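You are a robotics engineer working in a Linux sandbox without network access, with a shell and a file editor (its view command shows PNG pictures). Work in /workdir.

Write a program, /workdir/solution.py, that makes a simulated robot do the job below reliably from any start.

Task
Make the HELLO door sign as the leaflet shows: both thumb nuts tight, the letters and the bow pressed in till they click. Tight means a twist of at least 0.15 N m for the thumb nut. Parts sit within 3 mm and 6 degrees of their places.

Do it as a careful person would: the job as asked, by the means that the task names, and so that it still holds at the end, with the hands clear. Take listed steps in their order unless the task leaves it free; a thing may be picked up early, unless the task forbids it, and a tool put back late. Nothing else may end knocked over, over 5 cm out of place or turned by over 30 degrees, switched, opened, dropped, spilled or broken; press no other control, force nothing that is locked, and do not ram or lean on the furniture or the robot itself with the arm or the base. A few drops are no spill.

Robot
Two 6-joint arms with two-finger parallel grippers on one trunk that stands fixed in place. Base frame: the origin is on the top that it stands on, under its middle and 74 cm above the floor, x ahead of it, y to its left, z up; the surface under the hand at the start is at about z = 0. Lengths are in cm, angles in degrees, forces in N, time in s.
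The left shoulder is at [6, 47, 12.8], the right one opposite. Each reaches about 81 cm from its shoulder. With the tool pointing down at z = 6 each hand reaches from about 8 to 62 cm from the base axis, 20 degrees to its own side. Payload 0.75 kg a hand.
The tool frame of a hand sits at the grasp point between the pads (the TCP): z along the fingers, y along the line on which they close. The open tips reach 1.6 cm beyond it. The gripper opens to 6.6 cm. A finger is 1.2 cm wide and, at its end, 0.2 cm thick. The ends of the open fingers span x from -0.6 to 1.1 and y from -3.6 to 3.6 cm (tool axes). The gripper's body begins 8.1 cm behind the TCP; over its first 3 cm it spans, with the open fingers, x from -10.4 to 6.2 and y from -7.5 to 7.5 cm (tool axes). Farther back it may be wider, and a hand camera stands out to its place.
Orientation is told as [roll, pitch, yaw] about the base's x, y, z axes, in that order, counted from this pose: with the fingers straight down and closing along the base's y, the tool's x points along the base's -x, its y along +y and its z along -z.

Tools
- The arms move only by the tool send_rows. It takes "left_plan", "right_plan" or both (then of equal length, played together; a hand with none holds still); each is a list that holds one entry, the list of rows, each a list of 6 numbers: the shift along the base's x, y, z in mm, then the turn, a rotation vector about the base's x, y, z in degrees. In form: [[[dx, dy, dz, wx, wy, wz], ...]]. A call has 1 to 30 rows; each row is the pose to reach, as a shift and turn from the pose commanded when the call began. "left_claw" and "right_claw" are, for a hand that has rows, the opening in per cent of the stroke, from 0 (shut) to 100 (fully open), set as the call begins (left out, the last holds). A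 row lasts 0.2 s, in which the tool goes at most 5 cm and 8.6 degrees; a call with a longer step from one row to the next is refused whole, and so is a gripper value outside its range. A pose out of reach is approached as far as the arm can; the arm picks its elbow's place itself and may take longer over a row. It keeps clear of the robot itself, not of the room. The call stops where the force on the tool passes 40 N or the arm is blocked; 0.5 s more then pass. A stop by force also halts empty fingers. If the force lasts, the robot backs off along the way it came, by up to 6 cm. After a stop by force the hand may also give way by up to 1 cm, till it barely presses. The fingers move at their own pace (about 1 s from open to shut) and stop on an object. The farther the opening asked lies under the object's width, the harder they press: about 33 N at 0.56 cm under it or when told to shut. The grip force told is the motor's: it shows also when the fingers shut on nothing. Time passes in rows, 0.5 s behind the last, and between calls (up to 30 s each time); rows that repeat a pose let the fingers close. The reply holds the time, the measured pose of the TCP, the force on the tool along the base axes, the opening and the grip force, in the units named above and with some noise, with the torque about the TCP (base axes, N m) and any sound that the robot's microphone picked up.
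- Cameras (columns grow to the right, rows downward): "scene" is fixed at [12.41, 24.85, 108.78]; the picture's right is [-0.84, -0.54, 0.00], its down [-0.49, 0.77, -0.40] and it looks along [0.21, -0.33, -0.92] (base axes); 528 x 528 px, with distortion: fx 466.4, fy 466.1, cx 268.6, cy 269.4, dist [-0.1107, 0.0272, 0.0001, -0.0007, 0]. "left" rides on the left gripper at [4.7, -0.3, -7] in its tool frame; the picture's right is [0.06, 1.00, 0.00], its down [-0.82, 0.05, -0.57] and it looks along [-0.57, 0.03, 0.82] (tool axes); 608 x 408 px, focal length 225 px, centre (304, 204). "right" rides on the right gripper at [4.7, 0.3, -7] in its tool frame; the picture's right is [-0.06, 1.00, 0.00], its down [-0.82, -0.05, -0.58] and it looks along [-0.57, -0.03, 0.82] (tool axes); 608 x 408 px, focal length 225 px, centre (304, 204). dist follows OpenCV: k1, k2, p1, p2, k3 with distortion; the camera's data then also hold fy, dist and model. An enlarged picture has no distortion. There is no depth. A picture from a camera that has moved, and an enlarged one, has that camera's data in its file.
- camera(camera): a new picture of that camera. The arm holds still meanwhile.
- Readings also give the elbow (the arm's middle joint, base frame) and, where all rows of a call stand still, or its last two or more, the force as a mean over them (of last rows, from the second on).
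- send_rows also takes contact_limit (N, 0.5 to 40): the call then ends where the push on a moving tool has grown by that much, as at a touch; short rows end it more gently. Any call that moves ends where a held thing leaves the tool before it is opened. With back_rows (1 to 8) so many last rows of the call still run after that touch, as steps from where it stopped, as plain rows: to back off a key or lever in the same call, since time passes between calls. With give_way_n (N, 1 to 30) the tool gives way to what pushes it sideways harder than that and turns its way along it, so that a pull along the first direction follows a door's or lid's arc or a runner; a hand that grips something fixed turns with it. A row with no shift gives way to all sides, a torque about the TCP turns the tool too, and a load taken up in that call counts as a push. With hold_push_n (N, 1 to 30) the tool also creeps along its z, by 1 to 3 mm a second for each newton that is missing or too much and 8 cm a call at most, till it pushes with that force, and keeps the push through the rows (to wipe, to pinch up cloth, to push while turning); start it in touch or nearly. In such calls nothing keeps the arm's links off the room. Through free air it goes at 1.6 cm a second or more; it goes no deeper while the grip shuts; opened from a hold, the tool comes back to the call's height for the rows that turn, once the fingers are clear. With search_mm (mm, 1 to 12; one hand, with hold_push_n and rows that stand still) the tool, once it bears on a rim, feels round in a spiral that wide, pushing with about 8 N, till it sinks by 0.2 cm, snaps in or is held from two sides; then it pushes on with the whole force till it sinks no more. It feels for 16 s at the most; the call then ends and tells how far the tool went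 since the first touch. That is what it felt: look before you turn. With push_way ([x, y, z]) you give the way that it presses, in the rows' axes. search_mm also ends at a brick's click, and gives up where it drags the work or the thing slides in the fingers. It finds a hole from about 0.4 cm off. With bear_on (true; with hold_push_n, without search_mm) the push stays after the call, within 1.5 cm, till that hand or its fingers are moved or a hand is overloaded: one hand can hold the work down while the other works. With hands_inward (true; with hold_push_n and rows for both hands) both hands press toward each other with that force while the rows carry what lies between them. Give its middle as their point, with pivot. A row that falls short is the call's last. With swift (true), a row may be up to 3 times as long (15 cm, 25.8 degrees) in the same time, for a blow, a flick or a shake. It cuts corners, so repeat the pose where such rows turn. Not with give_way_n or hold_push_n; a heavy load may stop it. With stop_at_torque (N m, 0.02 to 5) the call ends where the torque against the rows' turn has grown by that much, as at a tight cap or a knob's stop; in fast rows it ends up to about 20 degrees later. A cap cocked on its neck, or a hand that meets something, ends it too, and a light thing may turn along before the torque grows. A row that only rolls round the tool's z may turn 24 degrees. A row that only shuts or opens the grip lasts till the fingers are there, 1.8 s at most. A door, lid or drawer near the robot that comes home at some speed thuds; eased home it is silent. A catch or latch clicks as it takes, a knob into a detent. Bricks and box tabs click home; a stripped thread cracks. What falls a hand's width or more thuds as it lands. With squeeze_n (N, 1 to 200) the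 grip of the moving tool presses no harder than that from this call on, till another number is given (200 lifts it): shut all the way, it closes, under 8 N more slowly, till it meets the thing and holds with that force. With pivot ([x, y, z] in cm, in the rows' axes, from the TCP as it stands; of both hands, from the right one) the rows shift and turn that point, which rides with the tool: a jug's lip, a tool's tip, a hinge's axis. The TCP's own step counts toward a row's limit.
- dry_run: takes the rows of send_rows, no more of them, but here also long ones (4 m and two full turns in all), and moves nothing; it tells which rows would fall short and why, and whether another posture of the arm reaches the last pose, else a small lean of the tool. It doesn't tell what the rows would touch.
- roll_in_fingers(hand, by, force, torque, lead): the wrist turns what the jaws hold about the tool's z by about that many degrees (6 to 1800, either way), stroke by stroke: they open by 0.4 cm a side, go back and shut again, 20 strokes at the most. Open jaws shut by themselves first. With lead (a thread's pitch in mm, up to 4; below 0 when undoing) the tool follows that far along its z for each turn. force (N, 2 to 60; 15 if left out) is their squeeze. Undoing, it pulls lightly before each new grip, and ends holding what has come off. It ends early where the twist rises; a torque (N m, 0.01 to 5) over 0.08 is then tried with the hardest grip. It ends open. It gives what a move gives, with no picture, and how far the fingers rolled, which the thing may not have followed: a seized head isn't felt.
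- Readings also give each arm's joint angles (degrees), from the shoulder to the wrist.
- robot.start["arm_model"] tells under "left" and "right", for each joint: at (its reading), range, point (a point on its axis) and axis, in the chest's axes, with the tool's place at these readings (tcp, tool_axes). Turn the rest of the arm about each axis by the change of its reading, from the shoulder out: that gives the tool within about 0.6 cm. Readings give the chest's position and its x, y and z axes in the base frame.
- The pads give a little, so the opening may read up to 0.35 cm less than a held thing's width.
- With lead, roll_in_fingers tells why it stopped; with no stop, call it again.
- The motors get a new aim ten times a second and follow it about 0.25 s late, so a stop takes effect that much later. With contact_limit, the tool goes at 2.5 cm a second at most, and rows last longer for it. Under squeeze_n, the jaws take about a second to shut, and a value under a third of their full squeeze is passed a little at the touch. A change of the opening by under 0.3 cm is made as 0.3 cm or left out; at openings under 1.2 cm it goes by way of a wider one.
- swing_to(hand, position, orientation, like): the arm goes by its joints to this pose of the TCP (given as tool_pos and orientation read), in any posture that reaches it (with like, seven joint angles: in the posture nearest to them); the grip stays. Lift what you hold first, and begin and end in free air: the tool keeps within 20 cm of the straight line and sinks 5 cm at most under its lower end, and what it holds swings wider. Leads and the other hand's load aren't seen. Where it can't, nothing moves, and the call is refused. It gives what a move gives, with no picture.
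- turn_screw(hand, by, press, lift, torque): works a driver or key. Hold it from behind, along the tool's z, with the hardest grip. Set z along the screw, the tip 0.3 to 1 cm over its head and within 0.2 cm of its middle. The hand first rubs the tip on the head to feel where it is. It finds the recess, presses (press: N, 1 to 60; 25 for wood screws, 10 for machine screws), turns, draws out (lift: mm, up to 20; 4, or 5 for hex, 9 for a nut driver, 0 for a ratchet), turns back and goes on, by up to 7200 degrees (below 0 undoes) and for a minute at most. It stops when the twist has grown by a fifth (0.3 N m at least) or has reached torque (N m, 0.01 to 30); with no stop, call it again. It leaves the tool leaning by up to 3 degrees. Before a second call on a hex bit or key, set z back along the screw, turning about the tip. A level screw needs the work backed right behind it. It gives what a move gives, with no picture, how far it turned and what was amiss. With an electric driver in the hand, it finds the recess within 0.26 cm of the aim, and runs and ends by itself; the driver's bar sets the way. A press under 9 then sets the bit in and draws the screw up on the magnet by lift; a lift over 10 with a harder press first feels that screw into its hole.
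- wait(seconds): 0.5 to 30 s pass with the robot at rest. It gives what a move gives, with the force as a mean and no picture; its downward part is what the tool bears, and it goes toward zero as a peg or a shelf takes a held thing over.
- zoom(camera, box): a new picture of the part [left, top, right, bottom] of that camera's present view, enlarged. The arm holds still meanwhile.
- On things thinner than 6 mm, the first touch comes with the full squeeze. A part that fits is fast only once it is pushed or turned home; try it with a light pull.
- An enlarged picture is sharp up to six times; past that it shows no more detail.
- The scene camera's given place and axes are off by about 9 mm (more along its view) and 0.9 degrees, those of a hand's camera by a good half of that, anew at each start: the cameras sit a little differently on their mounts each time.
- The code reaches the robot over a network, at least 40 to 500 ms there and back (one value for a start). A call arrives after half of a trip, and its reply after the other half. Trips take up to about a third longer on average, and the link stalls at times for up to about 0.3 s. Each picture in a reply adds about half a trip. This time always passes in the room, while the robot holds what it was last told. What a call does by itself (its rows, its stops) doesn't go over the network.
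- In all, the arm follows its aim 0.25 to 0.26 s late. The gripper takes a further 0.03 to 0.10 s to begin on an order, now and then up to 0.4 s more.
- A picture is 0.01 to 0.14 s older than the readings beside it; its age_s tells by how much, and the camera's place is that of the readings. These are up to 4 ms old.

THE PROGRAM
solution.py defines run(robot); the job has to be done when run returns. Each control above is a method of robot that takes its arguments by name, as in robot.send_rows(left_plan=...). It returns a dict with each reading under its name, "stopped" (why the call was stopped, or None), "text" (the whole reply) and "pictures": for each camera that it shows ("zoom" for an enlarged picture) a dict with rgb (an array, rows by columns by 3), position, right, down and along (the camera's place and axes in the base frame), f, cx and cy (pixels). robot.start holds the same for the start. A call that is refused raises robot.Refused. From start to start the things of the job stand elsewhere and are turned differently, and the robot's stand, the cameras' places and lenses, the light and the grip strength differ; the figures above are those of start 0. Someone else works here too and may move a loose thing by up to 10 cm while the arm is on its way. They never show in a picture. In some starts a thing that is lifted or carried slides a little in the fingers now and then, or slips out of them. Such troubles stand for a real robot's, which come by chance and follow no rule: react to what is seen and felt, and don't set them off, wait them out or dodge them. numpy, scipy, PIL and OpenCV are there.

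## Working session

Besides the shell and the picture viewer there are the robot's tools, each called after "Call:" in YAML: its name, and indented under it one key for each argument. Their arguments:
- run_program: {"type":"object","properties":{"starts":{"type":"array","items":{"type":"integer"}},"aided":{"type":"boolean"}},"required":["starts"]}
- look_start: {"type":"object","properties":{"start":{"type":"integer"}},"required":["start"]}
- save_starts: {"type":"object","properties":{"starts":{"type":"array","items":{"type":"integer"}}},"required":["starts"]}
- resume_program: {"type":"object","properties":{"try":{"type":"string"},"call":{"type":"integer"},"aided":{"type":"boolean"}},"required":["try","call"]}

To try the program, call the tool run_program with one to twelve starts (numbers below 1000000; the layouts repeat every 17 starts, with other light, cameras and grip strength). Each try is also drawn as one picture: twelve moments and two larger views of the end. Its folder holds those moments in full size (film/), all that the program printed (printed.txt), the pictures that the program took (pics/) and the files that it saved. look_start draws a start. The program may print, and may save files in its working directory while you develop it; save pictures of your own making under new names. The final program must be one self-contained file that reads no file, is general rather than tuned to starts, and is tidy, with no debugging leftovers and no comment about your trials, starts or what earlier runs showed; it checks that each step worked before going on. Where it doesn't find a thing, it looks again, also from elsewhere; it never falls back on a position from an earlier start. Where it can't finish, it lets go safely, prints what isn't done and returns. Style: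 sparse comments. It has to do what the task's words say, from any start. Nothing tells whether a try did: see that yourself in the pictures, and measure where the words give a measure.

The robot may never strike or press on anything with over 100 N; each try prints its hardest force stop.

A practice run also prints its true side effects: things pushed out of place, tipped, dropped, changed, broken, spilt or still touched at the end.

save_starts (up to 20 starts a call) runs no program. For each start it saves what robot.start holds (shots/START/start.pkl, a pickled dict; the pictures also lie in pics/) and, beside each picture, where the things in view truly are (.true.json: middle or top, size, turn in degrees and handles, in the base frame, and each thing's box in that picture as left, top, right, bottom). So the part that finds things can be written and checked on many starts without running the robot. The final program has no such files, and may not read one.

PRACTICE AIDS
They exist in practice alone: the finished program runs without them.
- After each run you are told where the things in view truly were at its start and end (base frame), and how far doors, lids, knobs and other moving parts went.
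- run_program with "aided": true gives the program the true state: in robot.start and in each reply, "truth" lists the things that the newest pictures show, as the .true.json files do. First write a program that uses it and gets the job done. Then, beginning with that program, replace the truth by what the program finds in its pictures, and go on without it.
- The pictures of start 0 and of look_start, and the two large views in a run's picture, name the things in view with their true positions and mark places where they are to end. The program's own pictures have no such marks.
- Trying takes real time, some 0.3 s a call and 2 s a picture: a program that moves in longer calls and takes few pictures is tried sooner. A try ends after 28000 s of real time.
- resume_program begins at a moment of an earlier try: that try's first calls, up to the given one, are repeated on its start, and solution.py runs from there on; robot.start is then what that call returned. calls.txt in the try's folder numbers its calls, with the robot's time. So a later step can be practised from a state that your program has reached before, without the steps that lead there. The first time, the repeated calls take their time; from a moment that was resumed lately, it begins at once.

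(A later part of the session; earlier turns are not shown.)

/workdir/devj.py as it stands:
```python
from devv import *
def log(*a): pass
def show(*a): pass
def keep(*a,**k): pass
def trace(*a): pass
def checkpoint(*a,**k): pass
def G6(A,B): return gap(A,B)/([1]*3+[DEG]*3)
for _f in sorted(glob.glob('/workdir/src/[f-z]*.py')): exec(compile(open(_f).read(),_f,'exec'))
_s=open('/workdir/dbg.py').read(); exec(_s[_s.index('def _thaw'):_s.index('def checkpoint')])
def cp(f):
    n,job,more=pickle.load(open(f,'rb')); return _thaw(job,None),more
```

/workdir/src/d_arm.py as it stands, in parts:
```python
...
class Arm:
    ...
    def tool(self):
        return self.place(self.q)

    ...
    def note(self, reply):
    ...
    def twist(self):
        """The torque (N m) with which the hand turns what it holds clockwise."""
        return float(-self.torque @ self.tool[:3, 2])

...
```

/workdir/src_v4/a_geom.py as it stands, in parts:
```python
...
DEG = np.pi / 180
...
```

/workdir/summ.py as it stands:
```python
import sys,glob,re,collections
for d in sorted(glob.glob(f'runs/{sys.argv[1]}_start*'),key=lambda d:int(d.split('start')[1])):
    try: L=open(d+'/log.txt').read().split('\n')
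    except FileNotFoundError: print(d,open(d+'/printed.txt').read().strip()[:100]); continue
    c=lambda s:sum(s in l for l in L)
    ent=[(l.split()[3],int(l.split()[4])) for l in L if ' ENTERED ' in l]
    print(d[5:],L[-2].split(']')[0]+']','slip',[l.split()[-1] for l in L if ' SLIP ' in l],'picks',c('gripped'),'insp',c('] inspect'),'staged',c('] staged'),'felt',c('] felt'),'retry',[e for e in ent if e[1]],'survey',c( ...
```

```bash
cd /workdir && python3 summ.py 030; awk '/checkpoint step2/,0' runs/030_start44/log.txt | cut -c1-140 | head -75
```

```text
030_start26 [641 1205s] slip ['nut'] picks 16 insp 16 staged 5 felt 4 retry [] survey 1 reach 0 fstop 0 thud 0 | The sign is made.
030_start29 [735 1423s] slip ['leaf'] picks 15 insp 15 staged 5 felt 2 retry [('nut', 1)] survey 3 reach 0 fstop 0 thud 0 | The sign is made.
030_start30 [640 1384s] slip ['nut', 'nut', 'leaf'] picks 16 insp 16 staged 3 felt 0 retry [('nut', 1)] survey 1 reach 0 fstop 0 thud 0 | The sign is made.
030_start31 [579 1173s] slip [] picks 14 insp 14 staged 4 felt 1 retry [] survey 1 reach 0 fstop 0 thud 0 | The sign is made.
030_start33 [607 1258s] slip [] picks 14 insp 14 staged 4 felt 1 retry [] survey 1 reach 0 fstop 0 thud 0 | The sign is made.
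030_start36 [606 1159s] slip [] picks 14 insp 16 staged 4 felt 3 retry [] survey 1 reach 0 fstop 0 thud 0 | The sign is made.
030_start38 [1127 1803s] slip ['nut', 'nut', 'nut'] picks 12 insp 12 staged 2 felt 3 retry [] survey 1 reach 0 fstop 0 thud 0 | The sign is made.
030_start40 [729 1763s] slip ['bow'] picks 14 insp 24 staged 4 felt 4 retry [] survey 2 reach 0 fstop 0 thud 0 | Stopped: the bow could not be picked up. Not fitted: bow
030_start42 [642 1261s] slip [] picks 14 insp 14 staged 4 felt 5 retry [('nut', 1), ('L', 1)] survey 1 reach 0 fstop 0 thud 0 | The sign is made.
030_start44 [748 1200s] slip ['nut'] picks 11 insp 11 staged 8 felt 0 retry [] survey 1 reach 0 fstop 0 thud 0 | Stopped: the nut won't go into its place. Not fitted: nut, H, E, L, L, O, leaf, 
030_start45 [576 1167s] slip [] picks 14 insp 15 staged 4 felt 4 retry [] survey 1 reach 0 fstop 0 thud 0 | The sign is made.
030_start49 [601 1134s] slip [] picks 14 insp 16 staged 4 felt 4 retry [('plank', 1)] survey 1 reach 0 fstop 0 thud 0 | The sign is made.
[171 352s] checkpoint step2
[174 357s] inspect nut [ 37.53 -49.97   1.76] [('nut', 0.94, array([ 37.06, -49.65,   2.19]), 2)]
[176 360s] pre-grasp nut 1.0 0.95 [-0.11 -0.06  0.09  1.61 -2.49 -6.64] 1.0 2.29 [0. 0. 0.]
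[179 365s] at grasp [ 0.    0.05  0.05 -0.09  0.18  0.15]
[180 367s] gripped 2.5 [-0.02  0.09  0.04  0.01  0.08  0.15]
[184 377s] in hand nut 0.9 91 [ 0.02  0.01 -0.13  0.8  -1.   -0.13] [1.05 0.84 1.07]
[187 383s] staged [ 0.03 -0.09 -0.25 -0.25  0.04 -0.02]
[193 398s] inspect nut [29.86 -2.01  3.48] [('nut', 0.94, array([29.73, -2.31,  3.4 ]), 5)]
[195 403s] pre-grasp nut 0.0 0.97 [-0.12 -0.11 -0.11 -4.29 -0.94  0.16] 1.1 3.29 [0. 0. 0.]
[197 406s] at grasp [-0.04  0.02 -0.15 -0.21 -0.03 -0.09]
[198 409s] gripped 2.5 [-0.05  0.01 -0.17 -0.21 -0.13 -0.09]
[199 411s] checkpoint held2
[203 419s] round 0.88 122 [ 0.    0.   -0.05 -0.03 -0.01  0.52] [0.3  0.03 0.05 0.16 0.17 0.18]
[204 419s] in hand nut 0.9 186 [ 0.03  0.   -0.09 -0.06 -1.06  0.18] [0.35 0.28 0.35]
[204 419s] mouth 0.29 32 [-0.   -0.04  0.    0.    0.   -0.  ] [0.02 0.02 0.03 0.11 0.11 0.11]
[204 419s] sign 0.66 436 [ 0.07  0.01 -0.1  -0.07 -0.03 -0.03] [0.02 0.03 0.03 0.1  0.11 0.1 ]
[207 423s] in hand nut 0.91 275 [-0.01 -0.    0.02 -0.09  0.05 -0.31] [0.2  0.16 0.2 ]
[208 423s] sign 0.61 686 [ 0.05 -0.06 -0.11  0.06 -0.04  0.13] [0.01 0.01 0.02 0.09 0.1  0.09]
[208 423s] HOVER nut [-0.02 -0.07 -0.01  0.    0.    0.16]
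[214 433s] PECK nut -0.04 [36.22  2.04] [-2.6  3.6 -0.9]
[215 435s] PECK nut -0.04 [36.21  2.03] [ 1.2 -1.3  6.7]
[218 438s] round 0.87 122 [ 0.    0.01 -0.01  0.   -0.   -0.  ] [0.3  0.03 0.05 0.16 0.17 0.18]
[219 438s] in hand nut 0.92 189 [ 0.01 -0.   -0.01 -0.08  0.04  0.24] [0.34 0.26 0.33]
[219 438s] mouth 0.35 31 [-0.   -0.06 -0.   -0.    0.   -0.  ] [0.02 0.01 0.03 0.11 0.11 0.11]
[219 438s] sign 0.67 450 [ 0.06 -0.01 -0.09 -0.09 -0.04 -0.04] [0.02 0.02 0.03 0.09 0.11 0.1 ]
[222 442s] in hand nut 0.91 271 [-0.    0.    0.01  0.01 -0.03 -0.32] [0.2  0.16 0.2 ]
[223 442s] sign 0.61 671 [ 0.05 -0.04 -0.07  0.02 -0.01  0.06] [0.01 0.01 0.02 0.09 0.1  0.1 ]
[223 442s] HOVER nut [-0.   -0.03  0.02  0.    0.    0.1 ]
[224 445s] PECK nut -0.01 [36.19  2.15] [-4.9  8.2 -2.2]
[225 447s] PECK nut -0.01 [36.19  2.15] [-5.5  6.9  0.2]
[228 450s] round 0.87 119 [-0.    0.01 -0.01  0.01 -0.    0.03] [0.3  0.03 0.05 0.16 0.17 0.18]
[229 450s] in hand nut 0.91 189 [ 0.    0.   -0.01 -0.    0.11 -0.1 ] [0.34 0.26 0.34]
[229 450s] mouth 0.32 30 [ 0.04 -0.05  0.   -0.   -0.   -0.  ] [0.03 0.02 0.03 0.11 0.11 0.11]
[229 450s] sign 0.66 437 [ 0.06 -0.   -0.1  -0.1  -0.04 -0.05] [0.02 0.03 0.03 0.09 0.11 0.1 ]
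[232 454s] in hand nut 0.9 273 [-0.01  0.    0.02  0.05  0.06  0.28] [0.2  0.16 0.2 ]
[233 454s] sign 0.61 661 [ 0.04 -0.05 -0.06  0.02 -0.    0.04] [0.01 0.01 0.02 0.09 0.1  0.1 ]
[233 454s] HOVER nut [-0.02 -0.04  0.04  0.    0.    0.09]
[236 460s] PECK nut -0.02 [36.18  2.1 ] [-5.5  8.5 -1.3]
[237 462s] PECK nut -0.01 [36.26  2.05] [ 1.1 -3.3  7.1]
[240 465s] round 0.86 118 [ 0.    0.01 -0.    0.01 -0.   -0.01] [0.3  0.03 0.05 0.16 0.17 0.18]
[241 465s] in hand nut 0.93 191 [ 0.01  0.   -0.02  0.02 -0.03 -0.29] [0.33 0.25 0.33]
[241 465s] mouth 0.33 33 [-0.02 -0.03  0.    0.    0.   -0.  ] [0.02 0.01 0.03 0.11 0.11 0.11]
[241 465s] sign 0.66 446 [ 0.07  0.   -0.1  -0.09 -0.05 -0.04] [0.02 0.02 0.03 0.09 0.11 0.1 ]
[244 469s] in hand nut 0.91 271 [-0.   -0.    0.01 -0.09  0.02  0.05] [0.2  0.16 0.21]
[245 469s] sign 0.62 679 [ 0.03 -0.04 -0.08  0.04 -0.05  0.12] [0.01 0.01 0.02 0.09 0.1  0.08]
[245 469s] HOVER nut [-0.03 -0.05  0.02  0.    0.    0.16]
[250 478s] PECK nut -0.0 [36.27  2.07] [-1.7  0.8  2. ]
[251 480s] PECK nut -0.0 [36.28  2.06] [ 1.  -1.4  6.8]
[254 483s] round 0.86 121 [ 0.    0.    0.    0.01  0.   -0.  ] [0.3  0.03 0.05 0.16 0.17 0.18]
[255 483s] in hand nut 0.88 186 [ 0.   -0.   -0.01 -0.13  0.19  0.02] [0.37 0.28 0.36]
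[255 483s] mouth 0.34 27 [-0.05 -0.05  0.    0.    0.   -0.  ] [0.02 0.02 0.03 0.11 0.11 0.11]
[255 483s] sign 0.66 430 [ 0.05 -0.01 -0.08 -0.09 -0.04 -0.05] [0.02 0.04 0.03 0.09 0.11 0.1 ]
[258 487s] in hand nut 0.91 273 [-0.01  0.    0.02  0.16 -0.03  0.21] [0.2  0.16 0.21]
[259 487s] sign 0.62 654 [ 0.05 -0.06 -0.08  0.02  0.    0.04] [0.01 0.01 0.02 0.09 0.1  0.1 ]
[259 487s] HOVER nut [-0.01 -0.05  0.01  0.    0.    0.09]
[261 491s] PECK nut -0.02 [36.2   2.02] [ 0.5 -0.5  1.2]
[262 493s] PECK nut -0.04 [36.28  1.96] [ 1.8 -3.3  6.8]
[265 497s] round 0.87 120 [ 0.    0.01  0.02  0.03  0.01 -0.01] [0.3  0.03 0.05 0.16 0.17 0.18]
[266 497s] in hand nut 0.92 189 [ 0.    0.   -0.01  0.04  0.05  0.2 ] [0.34 0.26 0.33]
[266 497s] mouth 0.31 30 [ 0.03 -0.07  0.    0.    0.   -0.  ] [0.02 0.02 0.03 0.11 0.11 0.11]
[266 497s] sign 0.67 446 [ 0.05 -0.01 -0.08 -0.1  -0.04 -0.06] [0.01 0.02 0.03 0.09 0.11 0.1 ]
[269 501s] in hand nut 0.9 273 [-0.    0.    0.01 -0.02  0.   -0.09] [0.2  0.16 0.21]
[270 501s] sign 0.62 674 [ 0.03 -0.05 -0.12  0.06 -0.05  0.12] [0.01 0.01 0.02 0.09 0.1  0.09]
[270 501s] HOVER nut [-0.02 -0.04 -0.04  0.    0.    0.18]
[276 510s] PECK nut -0.04 [36.3   2.08] [-2.   2.5 -0.2]
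[277 512s] PECK nut -0.04 [36.29  2.07] [-1.8  1.3  4.7]
[280 520s] in hand nut 0.93 93 [ 0.01 -0.01 -0.11 -0.16  1.06 -0.06] [0.89 0.68 0.91]
[283 526s] staged [-0.03  0.    0.06 -0.11 -0.17  0.05]
[288 535s] inspect nut [29.91 -2.11  3.13] [('nut', 0.94, array([30.05, -2.16,  3.3 ]), 5)]
[290 541s] pre-grasp nut 0.0 0.94 [-0.08  0.05 -0.04  2.7  -5.48  0.55] 1.1 3.27 [0. 0. 0.]
[292 545s] at grasp [ 0.    0.01 -0.1   0.02 -0.08  0.03]
[293 547s] gripped 2.5 [ 0.    0.02 -0.1   0.02 -0.08  0.03]
[294 549s] checkpoint held2
[298 555s] round 0.87 121 [ 0.   -0.02 -0.02 -0.01 -0.01  0.02] [0.3  0.03 0.05 0.16 0.17 0.18]
[299 555s] in hand nut 0.92 184 [-0.04  0.01 -0.09  0.17 -1.26  0.06] [0.35 0.27 0.34]
```

```bash
cd /workdir && cat mont.py | head -20; ls runs/030_start44/o020[3-8]*; awk '/checkpoint step1/,/checkpoint step2/' runs/030_start44/log.txt | grep -E "round|seated|stroke|mouth" | cut -c1-120; python3 mont.py m.png runs/030_start44/o0203* runs/030_start44/o0204*mouth* runs/030_start44/o0204*sign* runs/030_start44/o0208*
```

```text
import sys
from PIL import Image, ImageDraw
def mont(files, out, cols=2, scale=1.0, labels=True):
    ims=[Image.open(f).convert('RGB') if isinstance(f,str) else Image.fromarray(f) for f in files]
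    ims=[i.resize((int(i.width*scale),int(i.height*scale)),Image.LANCZOS) for i in ims]
    w=max(i.width for i in ims);h=max(i.height for i in ims)
    rows=(len(ims)+cols-1)//cols
    M=Image.new('RGB',(w*cols,h*rows))
    for k,i in enumerate(ims):
        M.paste(i,((k%cols)*w,(k//cols)*h))
        if labels and isinstance(files[k],str): ImageDraw.Draw(M).text(((k%cols)*w+3,(k//cols)*h+3),'/'.join(files[k].split('/')[-3:]),fill=(0,255,255))
    M.save(out)
if __name__=='__main__':
    mont(sys.argv[4:],sys.argv[1],int(sys.argv[2]),float(sys.argv[3]))
runs/030_start44/o0203_052round.jpg
runs/030_start44/o0204_054nut.jpg
runs/030_start44/o0204_055mouth.jpg
runs/030_start44/o0204_056sign.jpg
runs/030_start44/o0207_057nut.jpg
runs/030_start44/o0208_058sign.jpg
[78 147s] round 1.0 165 [-0.   -0.16  0.09 -0.01 -0.05 -0.06] [0.01 0.02 0.03 0.13 0.16 0.1 ]
[79 147s] mouth 0.77 32 [-0.05  0.05  0.   -0.    0.   -0.  ] [0.01 0.01 0.03 0.11 0.11 0.11]
[89 162s] stroke False True
[93 167s] seated? nut 0.94 342 [ 0.08  0.17  0.74 -0.94 -0.21  6.98]
[100 189s] stroke False True
[104 195s] seated? nut 0.91 336 [ 0.02 -0.13  0.62 -0.41  0.87 -7.36]
[110 213s] stroke False True
[114 218s] seated? nut 0.91 337 [-0.02 -0.01  0.55 -0.35  0.87 -6.93]
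[120 240s] stroke False True
[124 245s] seated? nut 0.9 336 [ 0.07 -0.08  0.43 -0.44  0.84 -7.21]
[131 269s] stroke False True
[135 274s] seated? nut 0.94 336 [-0.03 -0.17  0.38 -0.26  0.98  5.02]
[141 294s] stroke False True
[145 300s] seated? nut 0.92 340 [-0.02  0.02  0.32 -0.26  0.96  3.42]
[151 319s] stroke False True
[155 324s] seated? nut 0.94 337 [ 0.01 -0.04  0.21 -0.27  0.96  0.99]
[167 347s] stroke True True
[169 348s] seated? nut 0.86 308 [-0.09  0.22  0.16 -0.64 -0.8  -2.14]Traceback (most recent call last):
  File "/workdir/mont.py", line 14, in <module>
    mont(sys.argv[4:],sys.argv[1],int(sys.argv[2]),float(sys.argv[3]))
                                  ~~~^^^^^^^^^^^^^
ValueError: invalid literal for int() with base 10: 'runs/030_start44/o0203_052round.jpg'
```

View /workdir/m.png

```text
The path /workdir/m.png does not exist. Please provide a valid path.
```

```bash
cd /workdir && python3 mont.py m.png 2 1 runs/030_start44/o0203* runs/030_start44/o0204*mouth* runs/030_start44/o0204*sign* runs/030_start44/o0208*
```

```text
(no output)
```

View /workdir/m.png

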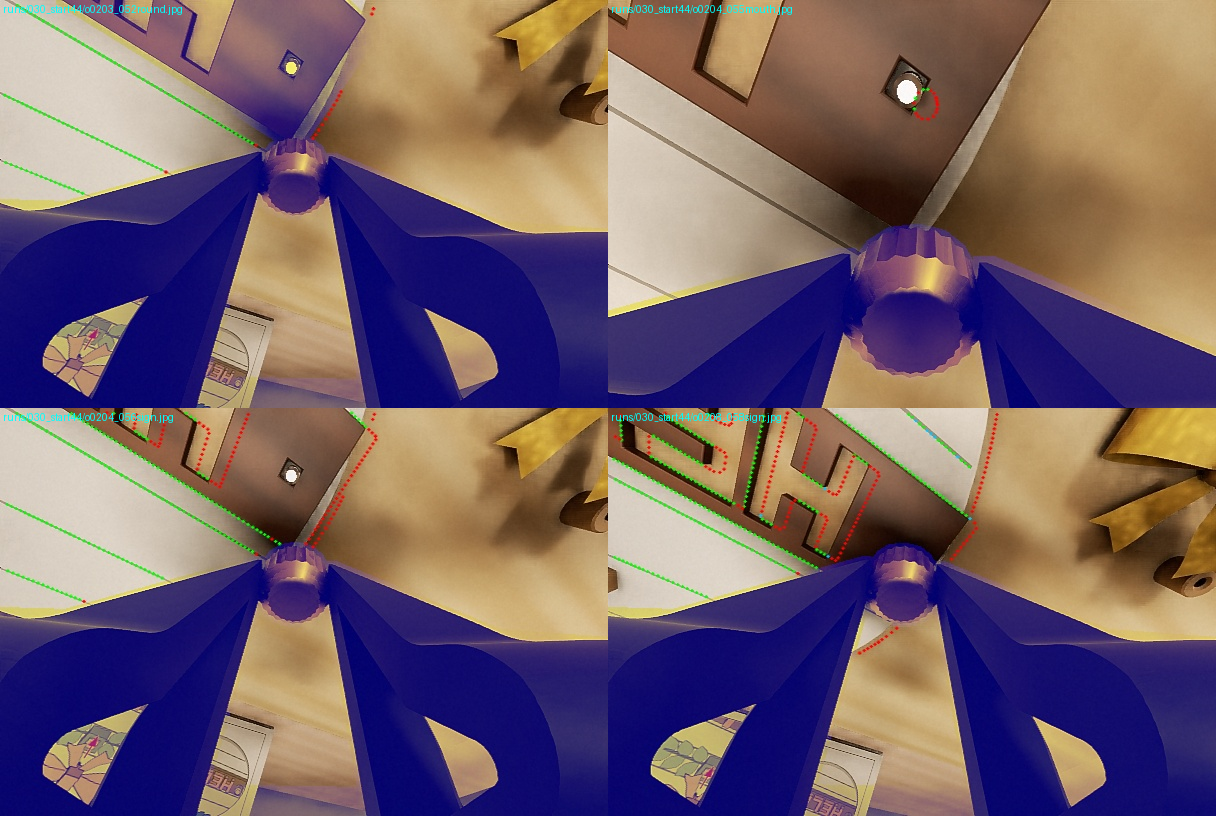

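```bash
cd /workdir && awk '/checkpoint step1/,/checkpoint step3/' runs/030_start38/log.txt | grep -E "checkpoint|round|seated|stroke|SLIP|ENTERED|twist" | cut -c1-100 | awk '/twist/{printf "t%s/%s ",$4,$5;next} /stroke/{printf "%s %s%s | ",$1,substr($4,1,1),substr($5,1,1);next} {print}' | head -90
```

```text
[61 117s] checkpoint step1
[72 138s] checkpoint held1
[76 146s] round 0.98 122 [-0.02 -0.08  0.06  0.02  0.06 -0.04] [0.02 0.04 0.05 0.16 0.14 0.17]
[86 158s] ENTERED nut 0 [-0.03 -0.06  0.63 -0.45 -0.18  0.83]
[89 FT | [93 171s] seated? nut 0.89 337 [-0.23  0.21  0.62 -1.17 -0.02  0.07]
[101 FT | [105 200s] seated? nut 0.87 348 [ 0.12 -0.2   0.5   0.07  0.81  5.08]
[112 FT | [116 227s] seated? nut 0.89 335 [ 0.19 -0.08  0.44 -0.07  1.01  5.81]
[123 FT | [127 253s] seated? nut 0.9 336 [ 0.09 -0.01  0.36 -0.03  1.06  5.45]
[133 FT | [137 280s] seated? nut 0.9 332 [ 0.08  0.04  0.28 -0.18  1.05 -8.6 ]
[144 FT | [148 308s] seated? nut 0.93 328 [  0.18   0.06   0.19  -0.22   1.14 -11.64]
[154 FT | [158 333s] seated? nut 0.9 328 [-0.04  0.01  0.12 -0.01  1.15  1.64]
t0.23/-3 t0.27/2 t0.34/7 [168 TT | [170 351s] seated? nut 0.93 318 [-0.2  -0.25  0.09  0.61 -0.95  8.5 ]
[172 354s] checkpoint step2
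[182 370s] checkpoint held2
[187 384s] round 0.95 141 [-0.07  0.29 -0.11 -0.   -0.03  1.57] [0.01 0.01 0.03 0.13 0.16 0.07]
[196 394s] ENTERED nut 0 [ 0.04  0.05  0.68  0.05 -0.11 -0.27]
[201 FT | [205 417s] seated? nut 0.93 374 [-0.09 -0.1   0.6   0.34 -1.02 -7.22]
[212 FT | [216 443s] seated? nut 0.87 300 [ 0.04 -0.03  0.41 -0.99  0.33  0.63]
[224 FT | [228 471s] seated? nut 0.94 309 [ 0.59  0.01  0.42 -0.73  0.91 12.84]
[235 FT | [239 498s] seated? nut 0.93 298 [ 0.13 -0.1   0.33 -0.93  0.9  -1.75]
[246 FT | [250 525s] seated? nut 0.94 303 [ 0.16  0.05  0.24 -0.74  0.92 11.34]
[257 FT | [261 553s] seated? nut 0.91 290 [-0.05 -0.07  0.15 -0.91  0.84 -1.57]
t0.22/136 t0.26/140 t0.26/146 t0.24/151 t0.06/157 [278 FT | [282 590s] seated? nut 0.88 294 [ 0.09  0.1   0.02 -1.24  0.79  0.47]
t-0.08/-155 t0.08/-151 [292 FF | [296 607s] seated? nut 0.92 293 [-0.4   0.16  0.22 -0.86  0.84  1.28]
t-0.05/-155 t0.14/-150 [309 FF | [313 630s] seated? nut 0.92 291 [-0.41  0.12  0.19 -0.79  0.82  2.29]
t0.01/-155 t0.15/-151 [325 FF | [329 650s] seated? nut 0.94 297 [-0.1  -0.03  0.19 -0.87  0.73  2.44]
t0.01/-155 [338 FF | [342 666s] seated? nut 0.93 294 [-0.04  0.01  0.2  -0.85  0.81  2.87]
[350 FF | [354 683s] seated? nut 0.93 291 [-0.01 -0.    0.2  -0.83  0.76  2.86]
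t0.01/-155 t0.1/-150 t0.21/-146 [367 FF | [371 704s] seated? nut 0.94 294 [-0.13 -0.07  0.22 -0.86  0.79  2.74]
t0.01/-156 [380 FF | [384 721s] seated? nut 0.94 295 [-0.01 -0.    0.21 -0.78  0.74  3.06]
t0.08/-155 [394 FF | [398 739s] seated? nut 0.93 294 [-0.05 -0.    0.19 -0.82  0.8   3.29]
t-0.01/-155 t0.2/-151 [409 FF | [412 758s] SLIP nut
[416 764s] round 0.94 264 [-0.11 -0.76  0.03  0.02  0.   -2.5 ] [0.02 0.01 0.02 0.12 0.15 0.07]
[417 764s] seated? nut 0.96 347 [ 0.01  0.11  0.34 -0.72 -0.3   4.49]
[418 764s] seated? nut 0.96 346 [ 0.    0.12  0.36 -0.71 -0.3   4.31]
t-0.0/-128 t0.23/-124 t0.0/-118 [431 FF | [435 785s] seated? nut 0.93 295 [-0.07  0.06  0.23 -0.79  0.69  3.5 ]
t0.09/-155 [445 FF | [449 803s] seated? nut 0.94 294 [-0.09 -0.01  0.21 -0.88  0.73  3.64]
t-0.0/-155 t0.19/-151 [461 FF | [465 823s] seated? nut 0.94 294 [-0.07 -0.03  0.21 -0.85  0.78  3.86]
t0.11/-156 [475 FF | [479 841s] seated? nut 0.94 294 [-0.06 -0.04  0.2  -0.73  0.79  3.92]
t-0.01/-156 t0.15/-151 [490 FF | [494 860s] seated? nut 0.93 295 [-0.01 -0.01  0.19 -0.84  0.78  4.14]
t0.02/-154 t0.21/-150 [505 FF | [509 880s] seated? nut 0.94 292 [-0.04 -0.03  0.21 -0.85  0.77  4.2 ]
t0.01/-155 [518 FF | [522 896s] seated? nut 0.94 295 [-0.02 -0.01  0.21 -0.74  0.84  4.05]
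t0.01/-155 t0.17/-150 [532 FF | [536 913s] seated? nut 0.94 299 [-0.06 -0.01  0.21 -0.84  0.8   4.21]
t-0.01/-156 t0.19/-151 [548 FF | [552 933s] seated? nut 0.95 294 [-0.01 -0.06  0.2  -0.78  0.86  4.26]
t0.09/-155 [562 FF | [566 952s] seated? nut 0.95 297 [ -0.12  -0.02   0.2   -1.01   0.65 -10.04]
[573 FF | [577 967s] seated? nut 0.93 298 [-0.05 -0.04  0.22 -0.88  0.75  4.59]
[585 FF | [589 984s] seated? nut 0.93 294 [-0.2  -0.12  0.22 -0.81  0.77  5.67]
[597 FF | [601 1000s] seated? nut 0.93 294 [-0.15 -0.06  0.21 -0.97  0.82  5.45]
t0.03/-154 t0.16/-151 [612 FF | [616 1019s] seated? nut 0.94 295 [-0.07 -0.03  0.21 -0.84  0.79  5.98]
t0.13/-155 [626 FF | [630 1037s] seated? nut 0.93 298 [-0.07 -0.05  0.21 -1.04  0.58 -8.72]
t0.01/-156 t0.15/-152 [641 FF | [644 1056s] SLIP nut
[648 1061s] round 0.95 259 [ 0.43 -0.38 -0.02  0.03 -0.03  3.05] [0.02 0.01 0.02 0.12 0.15 0.08]
[649 1061s] seated? nut 0.94 364 [  0.01   0.13   0.35  -0.92  -0.56 -10.34]
[650 1061s] seated? nut 0.96 362 [ 0.01  0.13  0.33 -0.92 -0.39  4.36]
t0.16/-128 t0.03/-122 [661 FF | [665 1081s] seated? nut 0.95 293 [-0.17  0.04  0.24 -0.73  0.81  6.53]
[671 FF | [675 1095s] seated? nut 0.93 294 [-0.08 -0.1   0.22 -0.92  0.63 -8.39]
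[682 FF | [686 1110s] seated? nut 0.93 293 [-0.4  -0.27  0.25 -0.89  0.78  7.12]
t0.06/-154 [695 FF | [699 1127s] seated? nut 0.95 298 [-0.02  0.    0.24 -0.89  0.76  7.2 ]
[707 FF | [711 1144s] seated? nut 0.93 295 [-0.09 -0.08  0.21 -0.97  0.66 -7.47]
[718 FF | [722 1159s] seated? nut 0.94 296 [-0.05 -0.04  0.2  -0.95  0.71 -7.37]
[729 FF | [733 1174s] seated? nut 0.95 297 [-0.08 -0.04  0.22 -0.97  0.72 -7.27]
[740 FF | [744 1189s] seated? nut 0.94 299 [-0.03 -0.    0.23 -0.98  0.71 -7.07]
t0.18/-155 t0.27/-150 [755 FF | [759 1208s] seated? nut 0.95 297 [-0.04 -0.05  0.23 -0.94  0.72 -7.3 ]
[767 FF | [771 1224s] seated? nut 0.94 292 [-0.32 -0.26  0.26 -1.    0.7  -6.72]
[779 FF | [783 1241s] seated? nut 0.95 299 [-0.02 -0.02  0.23 -1.    0.65 -6.66]
[790 FF | [794 1256s] seated? nut 0.94 295 [-0.21 -0.17  0.23 -0.96  0.68 -6.3 ]
[801 FF | [805 1271s] seated? nut 0.94 301 [-0.04 -0.04  0.21 -0.96  0.69 -6.21]
t0.14/-156 [814 FF | [818 1288s] seated? nut 0.94 299 [-0.   -0.01  0.21 -0.88  0.88  8.71]
t0.04/-156 t0.24/-151 [829 FF | [833 1306s] seated? nut 0.94 296 [-0.08 -0.05  0.22 -0.96  0.76 -6.16]
[840 FF | [843 1321s] SLIP nut
[847 1326s] round 0.98 287 [ 0.93 -1.05  0.02 -0.03 -0.09  2.66] [0.02 0.01 0.02 0.1  0.11 0.1 ]
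[848 1326s] seated? nut 0.97 303 [-0.03  0.11  0.32 -0.9  -0.78  4.09]
[849 1326s] seated? nut 0.97 303 [-0.03  0.11  0.31 -0.86 -0.81  4.08]
[857 FF | [861 1343s] seated? nut 0.95 292 [-0.06 -0.1   0.19 -0.98  0.77 -6.74]
[870 FF | [874 1362s] seated? nut 0.94 297 [-0.04 -0.07  0.2  -1.    0.71 -6.62]
t0.07/-155 t0.24/-151 t0.29/-146 [889 TF | [892 1384s] seated? nut 0.95 309 [-0.06 -0.07  0.22 -0.73  0.75 -6.98]
[894 1387s] checkpoint step3
```

```bash
cd /workdir && cat > g_t4.py <<'E'
from devj import *
import sys
d,side=sys.argv[1],sys.argv[2]
j,m=cp(f'runs/{d}/cp_step1.pkl')
a=getattr(j,side); a.__dict__.pop('shoulder',None)
F=open(f'runs/{d}/log.pkl','rb'); R=[]
while True:
    try: R.append(pickle.load(F))
    except EOFError: break
for n in sum((list(range(*map(int,s.split('-')))) for s in sys.argv[3:]),[]):
    if R[n][0]!='send_rows' or side+'_plan' not in R[n][1]: print(n,R[n][0]); continue
    a.note(R[n][2]); kw=R[n][1]; print(n,len(kw[side+'_plan'][0]),'%4s'%str(kw.get(side+'_claw',''))[:4],'%3s'%kw.get('squeeze_n',''),'o',a.opening,R[n][2][side+'_finger_force'],a.tool[:3,3].round(2),'q5 %.1f'%(a.q[5]/DEG),'tw %.2f'%a.twist(),'F',(a.tool[:3,:3].T@a.force).round(0),'S' if R[n][2]['stopped'] else '')
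E
grep -m3 offsets runs/030_start38/log.txt; python3 g_t4.py 030_start38 right 262-312 876-893
```

```text
[12 20s] right offsets [ 1.38  0.33 -0.34 -3.12  1.19 -4.52] [1.2  0.62 0.12]
[22 39s] left offsets [-0.4   0.09 -0.09 -0.32  1.47 -1.72] [0.94 0.13 0.1 ]
262 4          o 4.39 0.1 [37.3  -0.34  5.69] q5 -160.2 tw -0.01 F [ 6. -1. -1.] 
263 4  0.0  26 o 2.44 24.3 [37.36 -0.34  5.66] q5 -160.1 tw -0.01 F [ 1. -0.  0.] 
264 6          o 2.44 24.5 [37.35 -0.34  5.65] q5 -160.1 tw 0.00 F [ 1.  0. -2.] 
265 21          o 2.44 24.2 [37.3  -0.36  5.62] q5 1.7 tw 0.05 F [-5. -1. -3.] 
266 1          o 2.44 24.2 [37.31 -0.36  5.62] q5 0.2 tw -0.03 F [-5. -1. -4.] 
267 21          o 2.44 23.9 [37.21 -0.23  5.58] q5 132.2 tw -0.13 F [-1. -3. -1.] S
268 2  0.0 200 o 2.42 30.8 [37.23 -0.23  5.58] q5 135.5 tw 0.22 F [ 6.  6. -2.] 
269 1          o 2.42 30.5 [37.23 -0.22  5.58] q5 135.6 tw 0.21 F [ 5.  7. -3.] 
270 2  0.0 200 o 2.42 30.5 [37.26 -0.23  5.58] q5 140.0 tw 0.30 F [ 4.  4. -2.] 
271 1          o 2.42 30.5 [37.26 -0.23  5.59] q5 140.3 tw 0.22 F [ 4.  4. -3.] 
272 2  0.0 200 o 2.42 30.9 [37.32 -0.16  5.58] q5 144.8 tw 0.27 F [ 7.  7. -7.] 
273 1          o 2.42 30.5 [37.32 -0.15  5.58] q5 145.6 tw 0.24 F [10.  9. -4.] 
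274 2  0.0 200 o 2.39 30.3 [37.21 -0.12  5.61] q5 150.4 tw 0.24 F [ 7.  5. -2.] 
275 1          o 2.39 30.6 [37.21 -0.12  5.61] q5 150.7 tw 0.23 F [ 6.  4. -2.] 
276 2  0.0 200 o 2.37 29.1 [37.23 -0.03  5.79] q5 156.1 tw 0.10 F [-5. -3. -1.] 
277 1          o 2.35 28.9 [37.22 -0.01  5.79] q5 156.5 tw 0.03 F [-2. -2. -0.] 
278 1          o 2.32 27.8 [37.2   0.01  5.79] q5 156.3 tw -0.09 F [-5. -4. -0.] 
279 1 66.6     o 4.44 0.0 [37.18 -0.08  5.79] q5 155.8 tw -0.04 F [-6. -4.  2.] 
280 7          o 4.44 0.1 [37.29 -0.22  6.16] q5 -2.7 tw 0.02 F [16.  3.  2.] 
281 7          o 4.46 1.5 [37.2  -0.12  4.83] q5 -159.5 tw -0.08 F [10. -4.  1.] 
282 zoom
283 4          o 4.44 0.0 [37.63 -0.09  6.63] q5 -160.7 tw -0.01 F [-4.  2.  2.] 
284 4          o 4.44 0.0 [37.48 -0.03  6.13] q5 -160.7 tw -0.05 F [ 2. -0.  1.] 
285 4          o 4.44 0.0 [37.4  -0.22  5.77] q5 -160.8 tw -0.01 F [-1.  1.  1.] 
286 4  0.0  26 o 2.44 24.3 [37.45 -0.26  5.79] q5 -160.8 tw -0.00 F [-4.  1.  1.] 
287 6          o 2.44 24.2 [37.45 -0.26  5.79] q5 -160.9 tw -0.01 F [ 7. -2. -5.] 
288 21          o 2.39 22.3 [37.43 -0.15  5.8 ] q5 -159.1 tw -0.25 F [-3. -0. -1.] S
289 2  0.0 200 o 2.28 28.3 [37.44 -0.07  5.84] q5 -154.9 tw -0.05 F [-5.  1.  0.] 
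290 1          o 2.28 28.2 [37.44 -0.07  5.84] q5 -154.7 tw -0.10 F [-5.  1.  0.] 
291 2  0.0 200 o 2.23 25.9 [37.45 -0.04  5.87] q5 -150.8 tw 0.11 F [-1. -0.  0.] 
292 1          o 2.23 26.1 [37.46 -0.04  5.86] q5 -150.7 tw 0.06 F [-2.  0. -0.] 
293 1 66.6     o 4.42 0.0 [37.39 -0.14  5.87] q5 -150.4 tw -0.01 F [-7.  3.  2.] 
294 6          o 4.42 0.0 [37.48 -0.08 10.09] q5 -151.2 tw -0.01 F [-8.  4.  3.] 
295 1          o 4.42 0.2 [37.51 -0.11 10.16] q5 -160.8 tw -0.03 F [-1.  0.  1.] 
296 zoom
297 5 66.6     o 4.42 0.0 [37.22  0.02  9.95] q5 -161.5 tw -0.02 F [-9.  3.  4.] 
298 4          o 4.42 0.1 [36.98 -0.11  8.26] q5 -160.5 tw -0.03 F [-10.   3.   3.] 
299 4          o 4.42 0.0 [36.97 -0.04  8.28] q5 -160.6 tw -0.02 F [-3.  1.  1.] 
300 5          o 4.42 0.0 [37.1   0.08  6.14] q5 -160.7 tw 0.01 F [-4.  1.  1.] 
301 4          o 4.42 0.0 [37.07 -0.01  5.9 ] q5 -160.7 tw 0.05 F [ 3. -0. -1.] 
302 4          o 4.42 0.0 [37.03 -0.11  5.62] q5 -160.6 tw -0.02 F [-7.  2.  2.] 
303 4  0.0  26 o 2.44 23.8 [37.01 -0.14  5.71] q5 -160.6 tw 0.04 F [-11.   3.   1.] 
304 6          o 2.44 23.8 [37.01 -0.12  5.67] q5 -160.6 tw 0.00 F [-3.  1. -1.] 
305 21          o 2.37 21.4 [36.98  0.07  5.67] q5 -158.5 tw -0.25 F [-2. -1.  0.] S
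306 2  0.0 200 o 2.28 28.7 [36.99  0.11  5.7 ] q5 -154.8 tw -0.03 F [ 1. -2.  1.] 
307 1          o 2.28 28.5 [36.99  0.11  5.7 ] q5 -154.7 tw -0.06 F [-1. -1.  0.] 
308 2  0.0 200 o 2.23 26.9 [37.05  0.1   5.67] q5 -150.4 tw 0.16 F [11. -5. -1.] 
309 1          o 2.23 26.6 [37.05  0.1   5.67] q5 -150.3 tw 0.13 F [11. -5. -1.] 
310 1 66.6     o 4.42 0.1 [37.03  0.03  5.66] q5 -149.9 tw -0.01 F [ 5. -2. -0.] 
311 6          o 4.42 0.0 [37.15  0.03  9.5 ] q5 -150.9 tw 0.01 F [ 3. -1.  1.] 
876 4          o 4.42 0.0 [33.42 -1.96  8.37] q5 -160.7 tw -0.02 F [-2. -0.  2.] 
877 4          o 4.42 0.1 [33.53 -1.9   8.47] q5 -160.6 tw -0.01 F [-9.  3.  3.] 
878 5          o 4.42 0.0 [33.48 -1.87  5.99] q5 -160.7 tw 0.01 F [-2.  0.  2.] 
879 4          o 4.42 0.0 [33.42 -2.    5.75] q5 -160.6 tw 0.03 F [ 7. -3. -1.] 
880 4  0.0  26 o 2.48 23.7 [33.4  -2.06  5.6 ] q5 -161.0 tw 0.05 F [ 7. -2. -0.] 
881 6          o 2.48 23.6 [33.41 -2.06  5.59] q5 -161.2 tw 0.06 F [ 4. -1. -2.] 
882 21          o 2.39 21.0 [33.59 -1.9   5.62] q5 -158.9 tw -0.12 F [ 6. -3.  1.] S
883 2  0.0 200 o 2.32 28.7 [33.67 -1.87  5.63] q5 -155.2 tw 0.12 F [-2.  1. -0.] 
884 1          o 2.32 28.5 [33.67 -1.87  5.64] q5 -155.0 tw 0.03 F [-1.  1.  0.] 
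885 2  0.0 200 o 2.3 27.8 [33.74 -1.89  5.65] q5 -151.2 tw 0.26 F [-1.  1.  0.] 
886 1          o 2.3 27.5 [33.74 -1.9   5.66] q5 -151.1 tw 0.23 F [-1.  1.  0.] 
887 2  0.0 200 o 2.25 26.7 [33.8  -1.91  5.66] q5 -146.1 tw 0.30 F [ 7. -2.  0.] 
888 1          o 2.25 26.3 [33.8  -1.91  5.66] q5 -145.8 tw 0.27 F [ 7. -2. -0.] 
889 1          o 2.25 26.3 [33.81 -1.9   5.64] q5 -146.3 tw -0.02 F [11. -6.  1.] 
890 1 66.6     o 4.37 0.0 [33.6  -2.03  5.65] q5 -146.7 tw -0.02 F [ 1. -0.  1.] 
891 6          o 4.37 0.1 [33.65 -2.    9.55] q5 -147.4 tw -0.00 F [-0.  1.  1.] 
892 zoom
```

```bash
cd /workdir && cat > g_t5.py <<'E'
from devj import *
F=open('runs/030_start38/log.pkl','rb'); R=[]
while True:
    try: R.append(pickle.load(F))
    except EOFError: break
for n in (266,267,268,274,275,276,277,278,279,280,281,283,284,287,288,293,294,295,297,298):
    r=R[n][2]; print(n,np.round(R[n][1]['right_plan'][0][-1],1),r['right_tool_pos'],r['right_orientation'],r['right_joint angles'])
print(R[267][2]['text'][:1500])
E
python3 g_t5.py
```

```text
266 [-0.   0.   0.   0.  -0.1  2. ] [36.5, -0.84, 5.68] [3.0, -1.0, 54.7] [55.5, 44.4, 0.0, 54.1, 3.0, 80.5, 0.2]
267 [  -0.2   -0.1   -0.    -2.4   11.1 -159.6] [36.4, -0.71, 5.64] [-1.1, 3.0, -77.1] [55.6, 44.5, 0.0, 54.0, 3.0, 80.2, 132.1]
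268 [-0.   0.   0.  -0.2  0.2 -5. ] [36.42, -0.71, 5.64] [-1.2, 2.9, -80.4] [55.6, 44.5, 0.0, 54.0, 3.0, 80.2, 135.5]
274 [-0.   0.   0.  -0.2  0.2 -5. ] [36.4, -0.61, 5.66] [-1.4, 2.6, -95.1] [55.9, 44.4, 0.0, 54.2, 2.5, 79.8, 150.5]
275 [0. 0. 0. 0. 0. 0.] [36.4, -0.61, 5.66] [-1.4, 2.6, -95.3] [55.9, 44.4, 0.0, 54.2, 2.5, 79.8, 150.7]
276 [-0.   0.   0.  -0.2  0.2 -5. ] [36.42, -0.52, 5.84] [-1.6, 2.6, -100.7] [55.9, 44.4, 0.0, 53.9, 2.5, 80.0, 156.1]
277 [0. 0. 0. 0. 0. 0.] [36.41, -0.5, 5.84] [-1.6, 2.6, -101.1] [55.9, 44.4, 0.0, 53.8, 2.5, 80.0, 156.5]
278 [ 0.  -0.  -0.   0.  -0.   0.9] [36.39, -0.48, 5.84] [-1.6, 2.6, -100.9] [55.9, 44.4, 0.0, 53.8, 2.6, 80.0, 156.4]
279 [0. 0. 0. 0. 0. 0.] [36.37, -0.57, 5.84] [-1.7, 2.4, -100.4] [55.9, 44.4, 0.0, 53.8, 2.6, 80.3, 155.8]
280 [  0.2   0.1   0.    4.8  -7.5 157.9] [36.49, -0.69, 6.23] [4.2, 0.6, 57.4] [55.1, 46.5, 0.0, 49.2, 4.2, 85.2, -2.7]
281 [ -0.2  -0.1   0.    4.8  -7.5 157.9] [36.38, -0.61, 4.85] [-1.3, -0.7, -144.5] [56.3, 46.4, 0.0, 52.0, 1.5, 81.8, -159.5]
283 [ 3.7  2.1 18.3  1.7 -1.1  0.4] [36.82, -0.58, 6.67] [-2.0, 1.0, -143.7] [55.9, 44.6, 0.0, 51.7, 1.5, 82.0, -160.7]
284 [-1.9 -1.1 -8.1  0.5  1.2 -0.5] [36.68, -0.52, 6.19] [-3.1, 0.7, -144.2] [55.6, 44.6, 0.0, 52.7, 2.7, 80.9, -160.7]
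287 [ 0.4 -0.5 -3.  -0.4  0.   0.1] [36.64, -0.75, 5.85] [-3.2, 0.3, -144.2] [55.4, 44.6, 0.0, 53.4, 2.9, 80.7, -160.9]
288 [   0.2    0.1    0.    -2.4   10.7 -161.6] [36.63, -0.64, 5.86] [-3.3, 0.4, -145.9] [55.5, 44.6, 0.0, 53.4, 2.9, 80.4, -159.1]
293 [0. 0. 0. 0. 0. 0.] [36.58, -0.63, 5.93] [-3.1, -0.2, -154.5] [55.6, 44.6, 0.0, 53.2, 2.8, 80.7, -150.4]
294 [ 0.5  1.7 47.   1.3 -1.1  1.6] [36.66, -0.57, 10.15] [-3.4, 0.8, -153.4] [55.6, 43.0, 0.0, 48.1, 2.6, 86.5, -151.2]
295 [ 0.  -0.  -0.   0.1 -0.7  9.6] [36.69, -0.6, 10.22] [-3.5, 1.3, -143.9] [55.5, 43.0, 0.0, 48.0, 2.9, 86.6, -160.8]
297 [-4.   0.6 -2.2  0.1  0.3  0.7] [36.4, -0.46, 10.02] [-3.7, 1.4, -143.0] [55.8, 42.7, 0.0, 49.0, 3.0, 85.8, -161.5]
298 [ -1.9   0.1 -18.5  -0.7   0.6  -0.8] [36.16, -0.59, 8.32] [-3.4, 0.6, -144.0] [55.9, 43.0, 0.0, 51.6, 3.0, 83.6, -160.5]
time: 575.0
left_tool_pos: [34.53, 51.0, 22.26]
left_orientation: [-0.1, -1.9, -2.0]
left_ft_force: [-0.8, 0.5, 0.5]
left_wrist_torque: [0.0, 0.0, 0.01]
left_opening: 6.6
left_finger_force: 0.1
left_joint angles: [-8.3, -14.6, 0.0, 106.8, 0.4, 86.1, -10.3]
left_elbow: [4.21, 46.7, 43.29]
right_tool_pos: [36.4, -0.71, 5.64]
right_orientation: [-1.1, 3.0, -77.1]
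right_ft_force: [-2.0, -2.1, 0.7]
right_wrist_torque: [0.2, -0.17, -0.13]
right_opening: 2.44
right_finger_force: 23.9
right_joint angles: [55.6, 44.5, 0.0, 54.0, 3.0, 80.2, 132.1]
right_elbow: [20.31, -26.2, 30.02]
right joints allow a turn about the tool's z of: [40.0, -300.0]
chest position: [-0.02, -0.0, 12.8]
chest axes: [[1.0, 0.0, 0.0], [0.0, 1.0, 0.0], [0.0, 0.0, 1.0]]
stopped in row 18 (right hand): the torque grew by the amount asked; the commanded pose is now the measured one
```

```bash
cd /workdir && cat > an11.py <<'E'
from devj import *
import sys
for d in sorted(sum((glob.glob(f'runs/{r}_start*') for r in sys.argv[1:]),[])):
    j,m=cp(d+'/cp_step1.pkl')
    F=open(d+'/log.pkl','rb'); R=[]
    while True:
        try: R.append(pickle.load(F))
        except EOFError: break
    out=''
    for s in ('right','left'):
        a=getattr(j,s); a.__dict__.pop('shoulder',None); base=[]; seq=[]; up=[]; wait=False
        for n,(name,kw,r) in enumerate(R):
            if s+'_plan' not in kw: continue
            z=a.tool[2,3]; a.note(r); rows=kw[s+'_plan'][0]
            if 'stop_at_torque' in kw:
                if r['stopped']: seq.append('|'); wait=True
                elif len(rows)>10: base.append(a.twist())
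            elif kw.get('squeeze_n')==200 and len(rows)==2: a.note(R[n+1][2]); t2=a.twist(); a.note(r); seq.append('%d'%round(50*(a.twist()+t2)))
            elif wait and rows[-1][2]>25: up.append(a.tool[2,3]-z); wait=False
        if base: out+=' %s base %.2f+-%.2f %s up %s'%(s[0],np.mean(base),np.std(base),' '.join(seq[:12]),np.round(up[:2],1))
    print(d[5:],out)
E
python3 an11.py 029 030
```

```text
029_start17  r base 0.04+-0.03 | 18 22 29 up [4.7] l base 0.05+-0.03 | 22 33 up [5.2]
029_start18  r base 0.05+-0.04 | 17 22 33 up [4.6] l base 0.04+-0.03 | 21 23 31 up [5.3]
029_start19  r base 0.04+-0.03 | 19 24 23 33 up [4.7] l base 0.04+-0.02 | 18 21 27 29 up [5.1]
029_start20  r base 0.04+-0.04 | 21 18 12 | 24 26 -9 | | 35 up [3.7 4.8] l base 0.04+-0.02 | 28 up [5.2]
029_start21  r base 0.04+-0.03 | 19 22 12 | 26 28 31 | 15 19 26 up [4.7 5.4]
029_start22  r base 0.06+-0.03 | 13 13 15 26 27 37 up [4.6] l base 0.05+-0.02 | 19 25 27 32 up [5.2]
029_start23  r base 0.02+-0.02 | 22 29 up [4.7] l base 0.05+-0.02 | 24 17 15 21 24 25 8 | | 22 30 up [4.3 5. ]
029_start24  r base 0.05+-0.03 | 26 32 up [4.7] l base 0.04+-0.04 | 30 up [5.3]
029_start25  r base 0.03+-0.02 | 23 37 up [4.8] l base 0.05+-0.03 | 25 38 up [5.3]
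029_start27  r base 0.02+-0.02 | 17 26 28 up [4.7] l base 0.05+-0.02 | 23 14 22 28 up [5.3]
029_start28  r base 0.03+-0.03 | 27 31 up [4.6] l base 0.04+-0.03 | 18 26 12 | 27 32 up [5.2]
029_start32  r base 0.05+-0.04 | 21 31 up [4.8] l base 0.06+-0.03 | 16 18 25 34 up [5.4]
030_start26  r base 0.03+-0.03 | 15 37 up [4.8] l base 0.04+-0.02 | 22 30 up [5.]
030_start29  r base 0.02+-0.03 | 27 35 up [4.7] l base 0.05+-0.03 | 8 16 20 27 23 -6 | | 24 24 1 up [4.3 4.2]
030_start30  r base 0.02+-0.04 | 12 13 18 23 29 up [4.7] l base 0.04+-0.03 | 18 27 27 37 up [5.2]
030_start31  r base 0.05+-0.04 | 16 26 29 up [4.7] l base 0.04+-0.03 | 27 39 up [5.5]
030_start33  r base 0.04+-0.03 | 23 25 34 up [4.8] l base 0.04+-0.03 | 21 24 31 up [5.1]
030_start36  r base 0.03+-0.03 | 11 17 10 | 25 34 up [4.7] l base 0.04+-0.03 | 15 20 19 25 29 up [5.1]
030_start38  r base 0.04+-0.03 | 23 27 34 | 22 26 26 24 6 | -8 up [4.7 4.2]
030_start40  r base 0.05+-0.02 | 22 29 up [4.6] l base 0.04+-0.03 | 14 18 12 | 21 27 31 up [5.3]
030_start42  r base 0.04+-0.03 | 23 31 up [4.9] l base 0.04+-0.03 | 18 26 12 | 25 30 up [5.2]
030_start44  r base 0.04+-0.03 | 25 26 36 up [4.7]
030_start45  r base 0.02+-0.03 | 22 35 up [4.8] l base 0.04+-0.03 | 23 30 up [5.]
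030_start49  r base 0.05+-0.04 | 10 14 16 27 37 up [4.8] l base 0.04+-0.03 | 18 25 31 up [5.]
```

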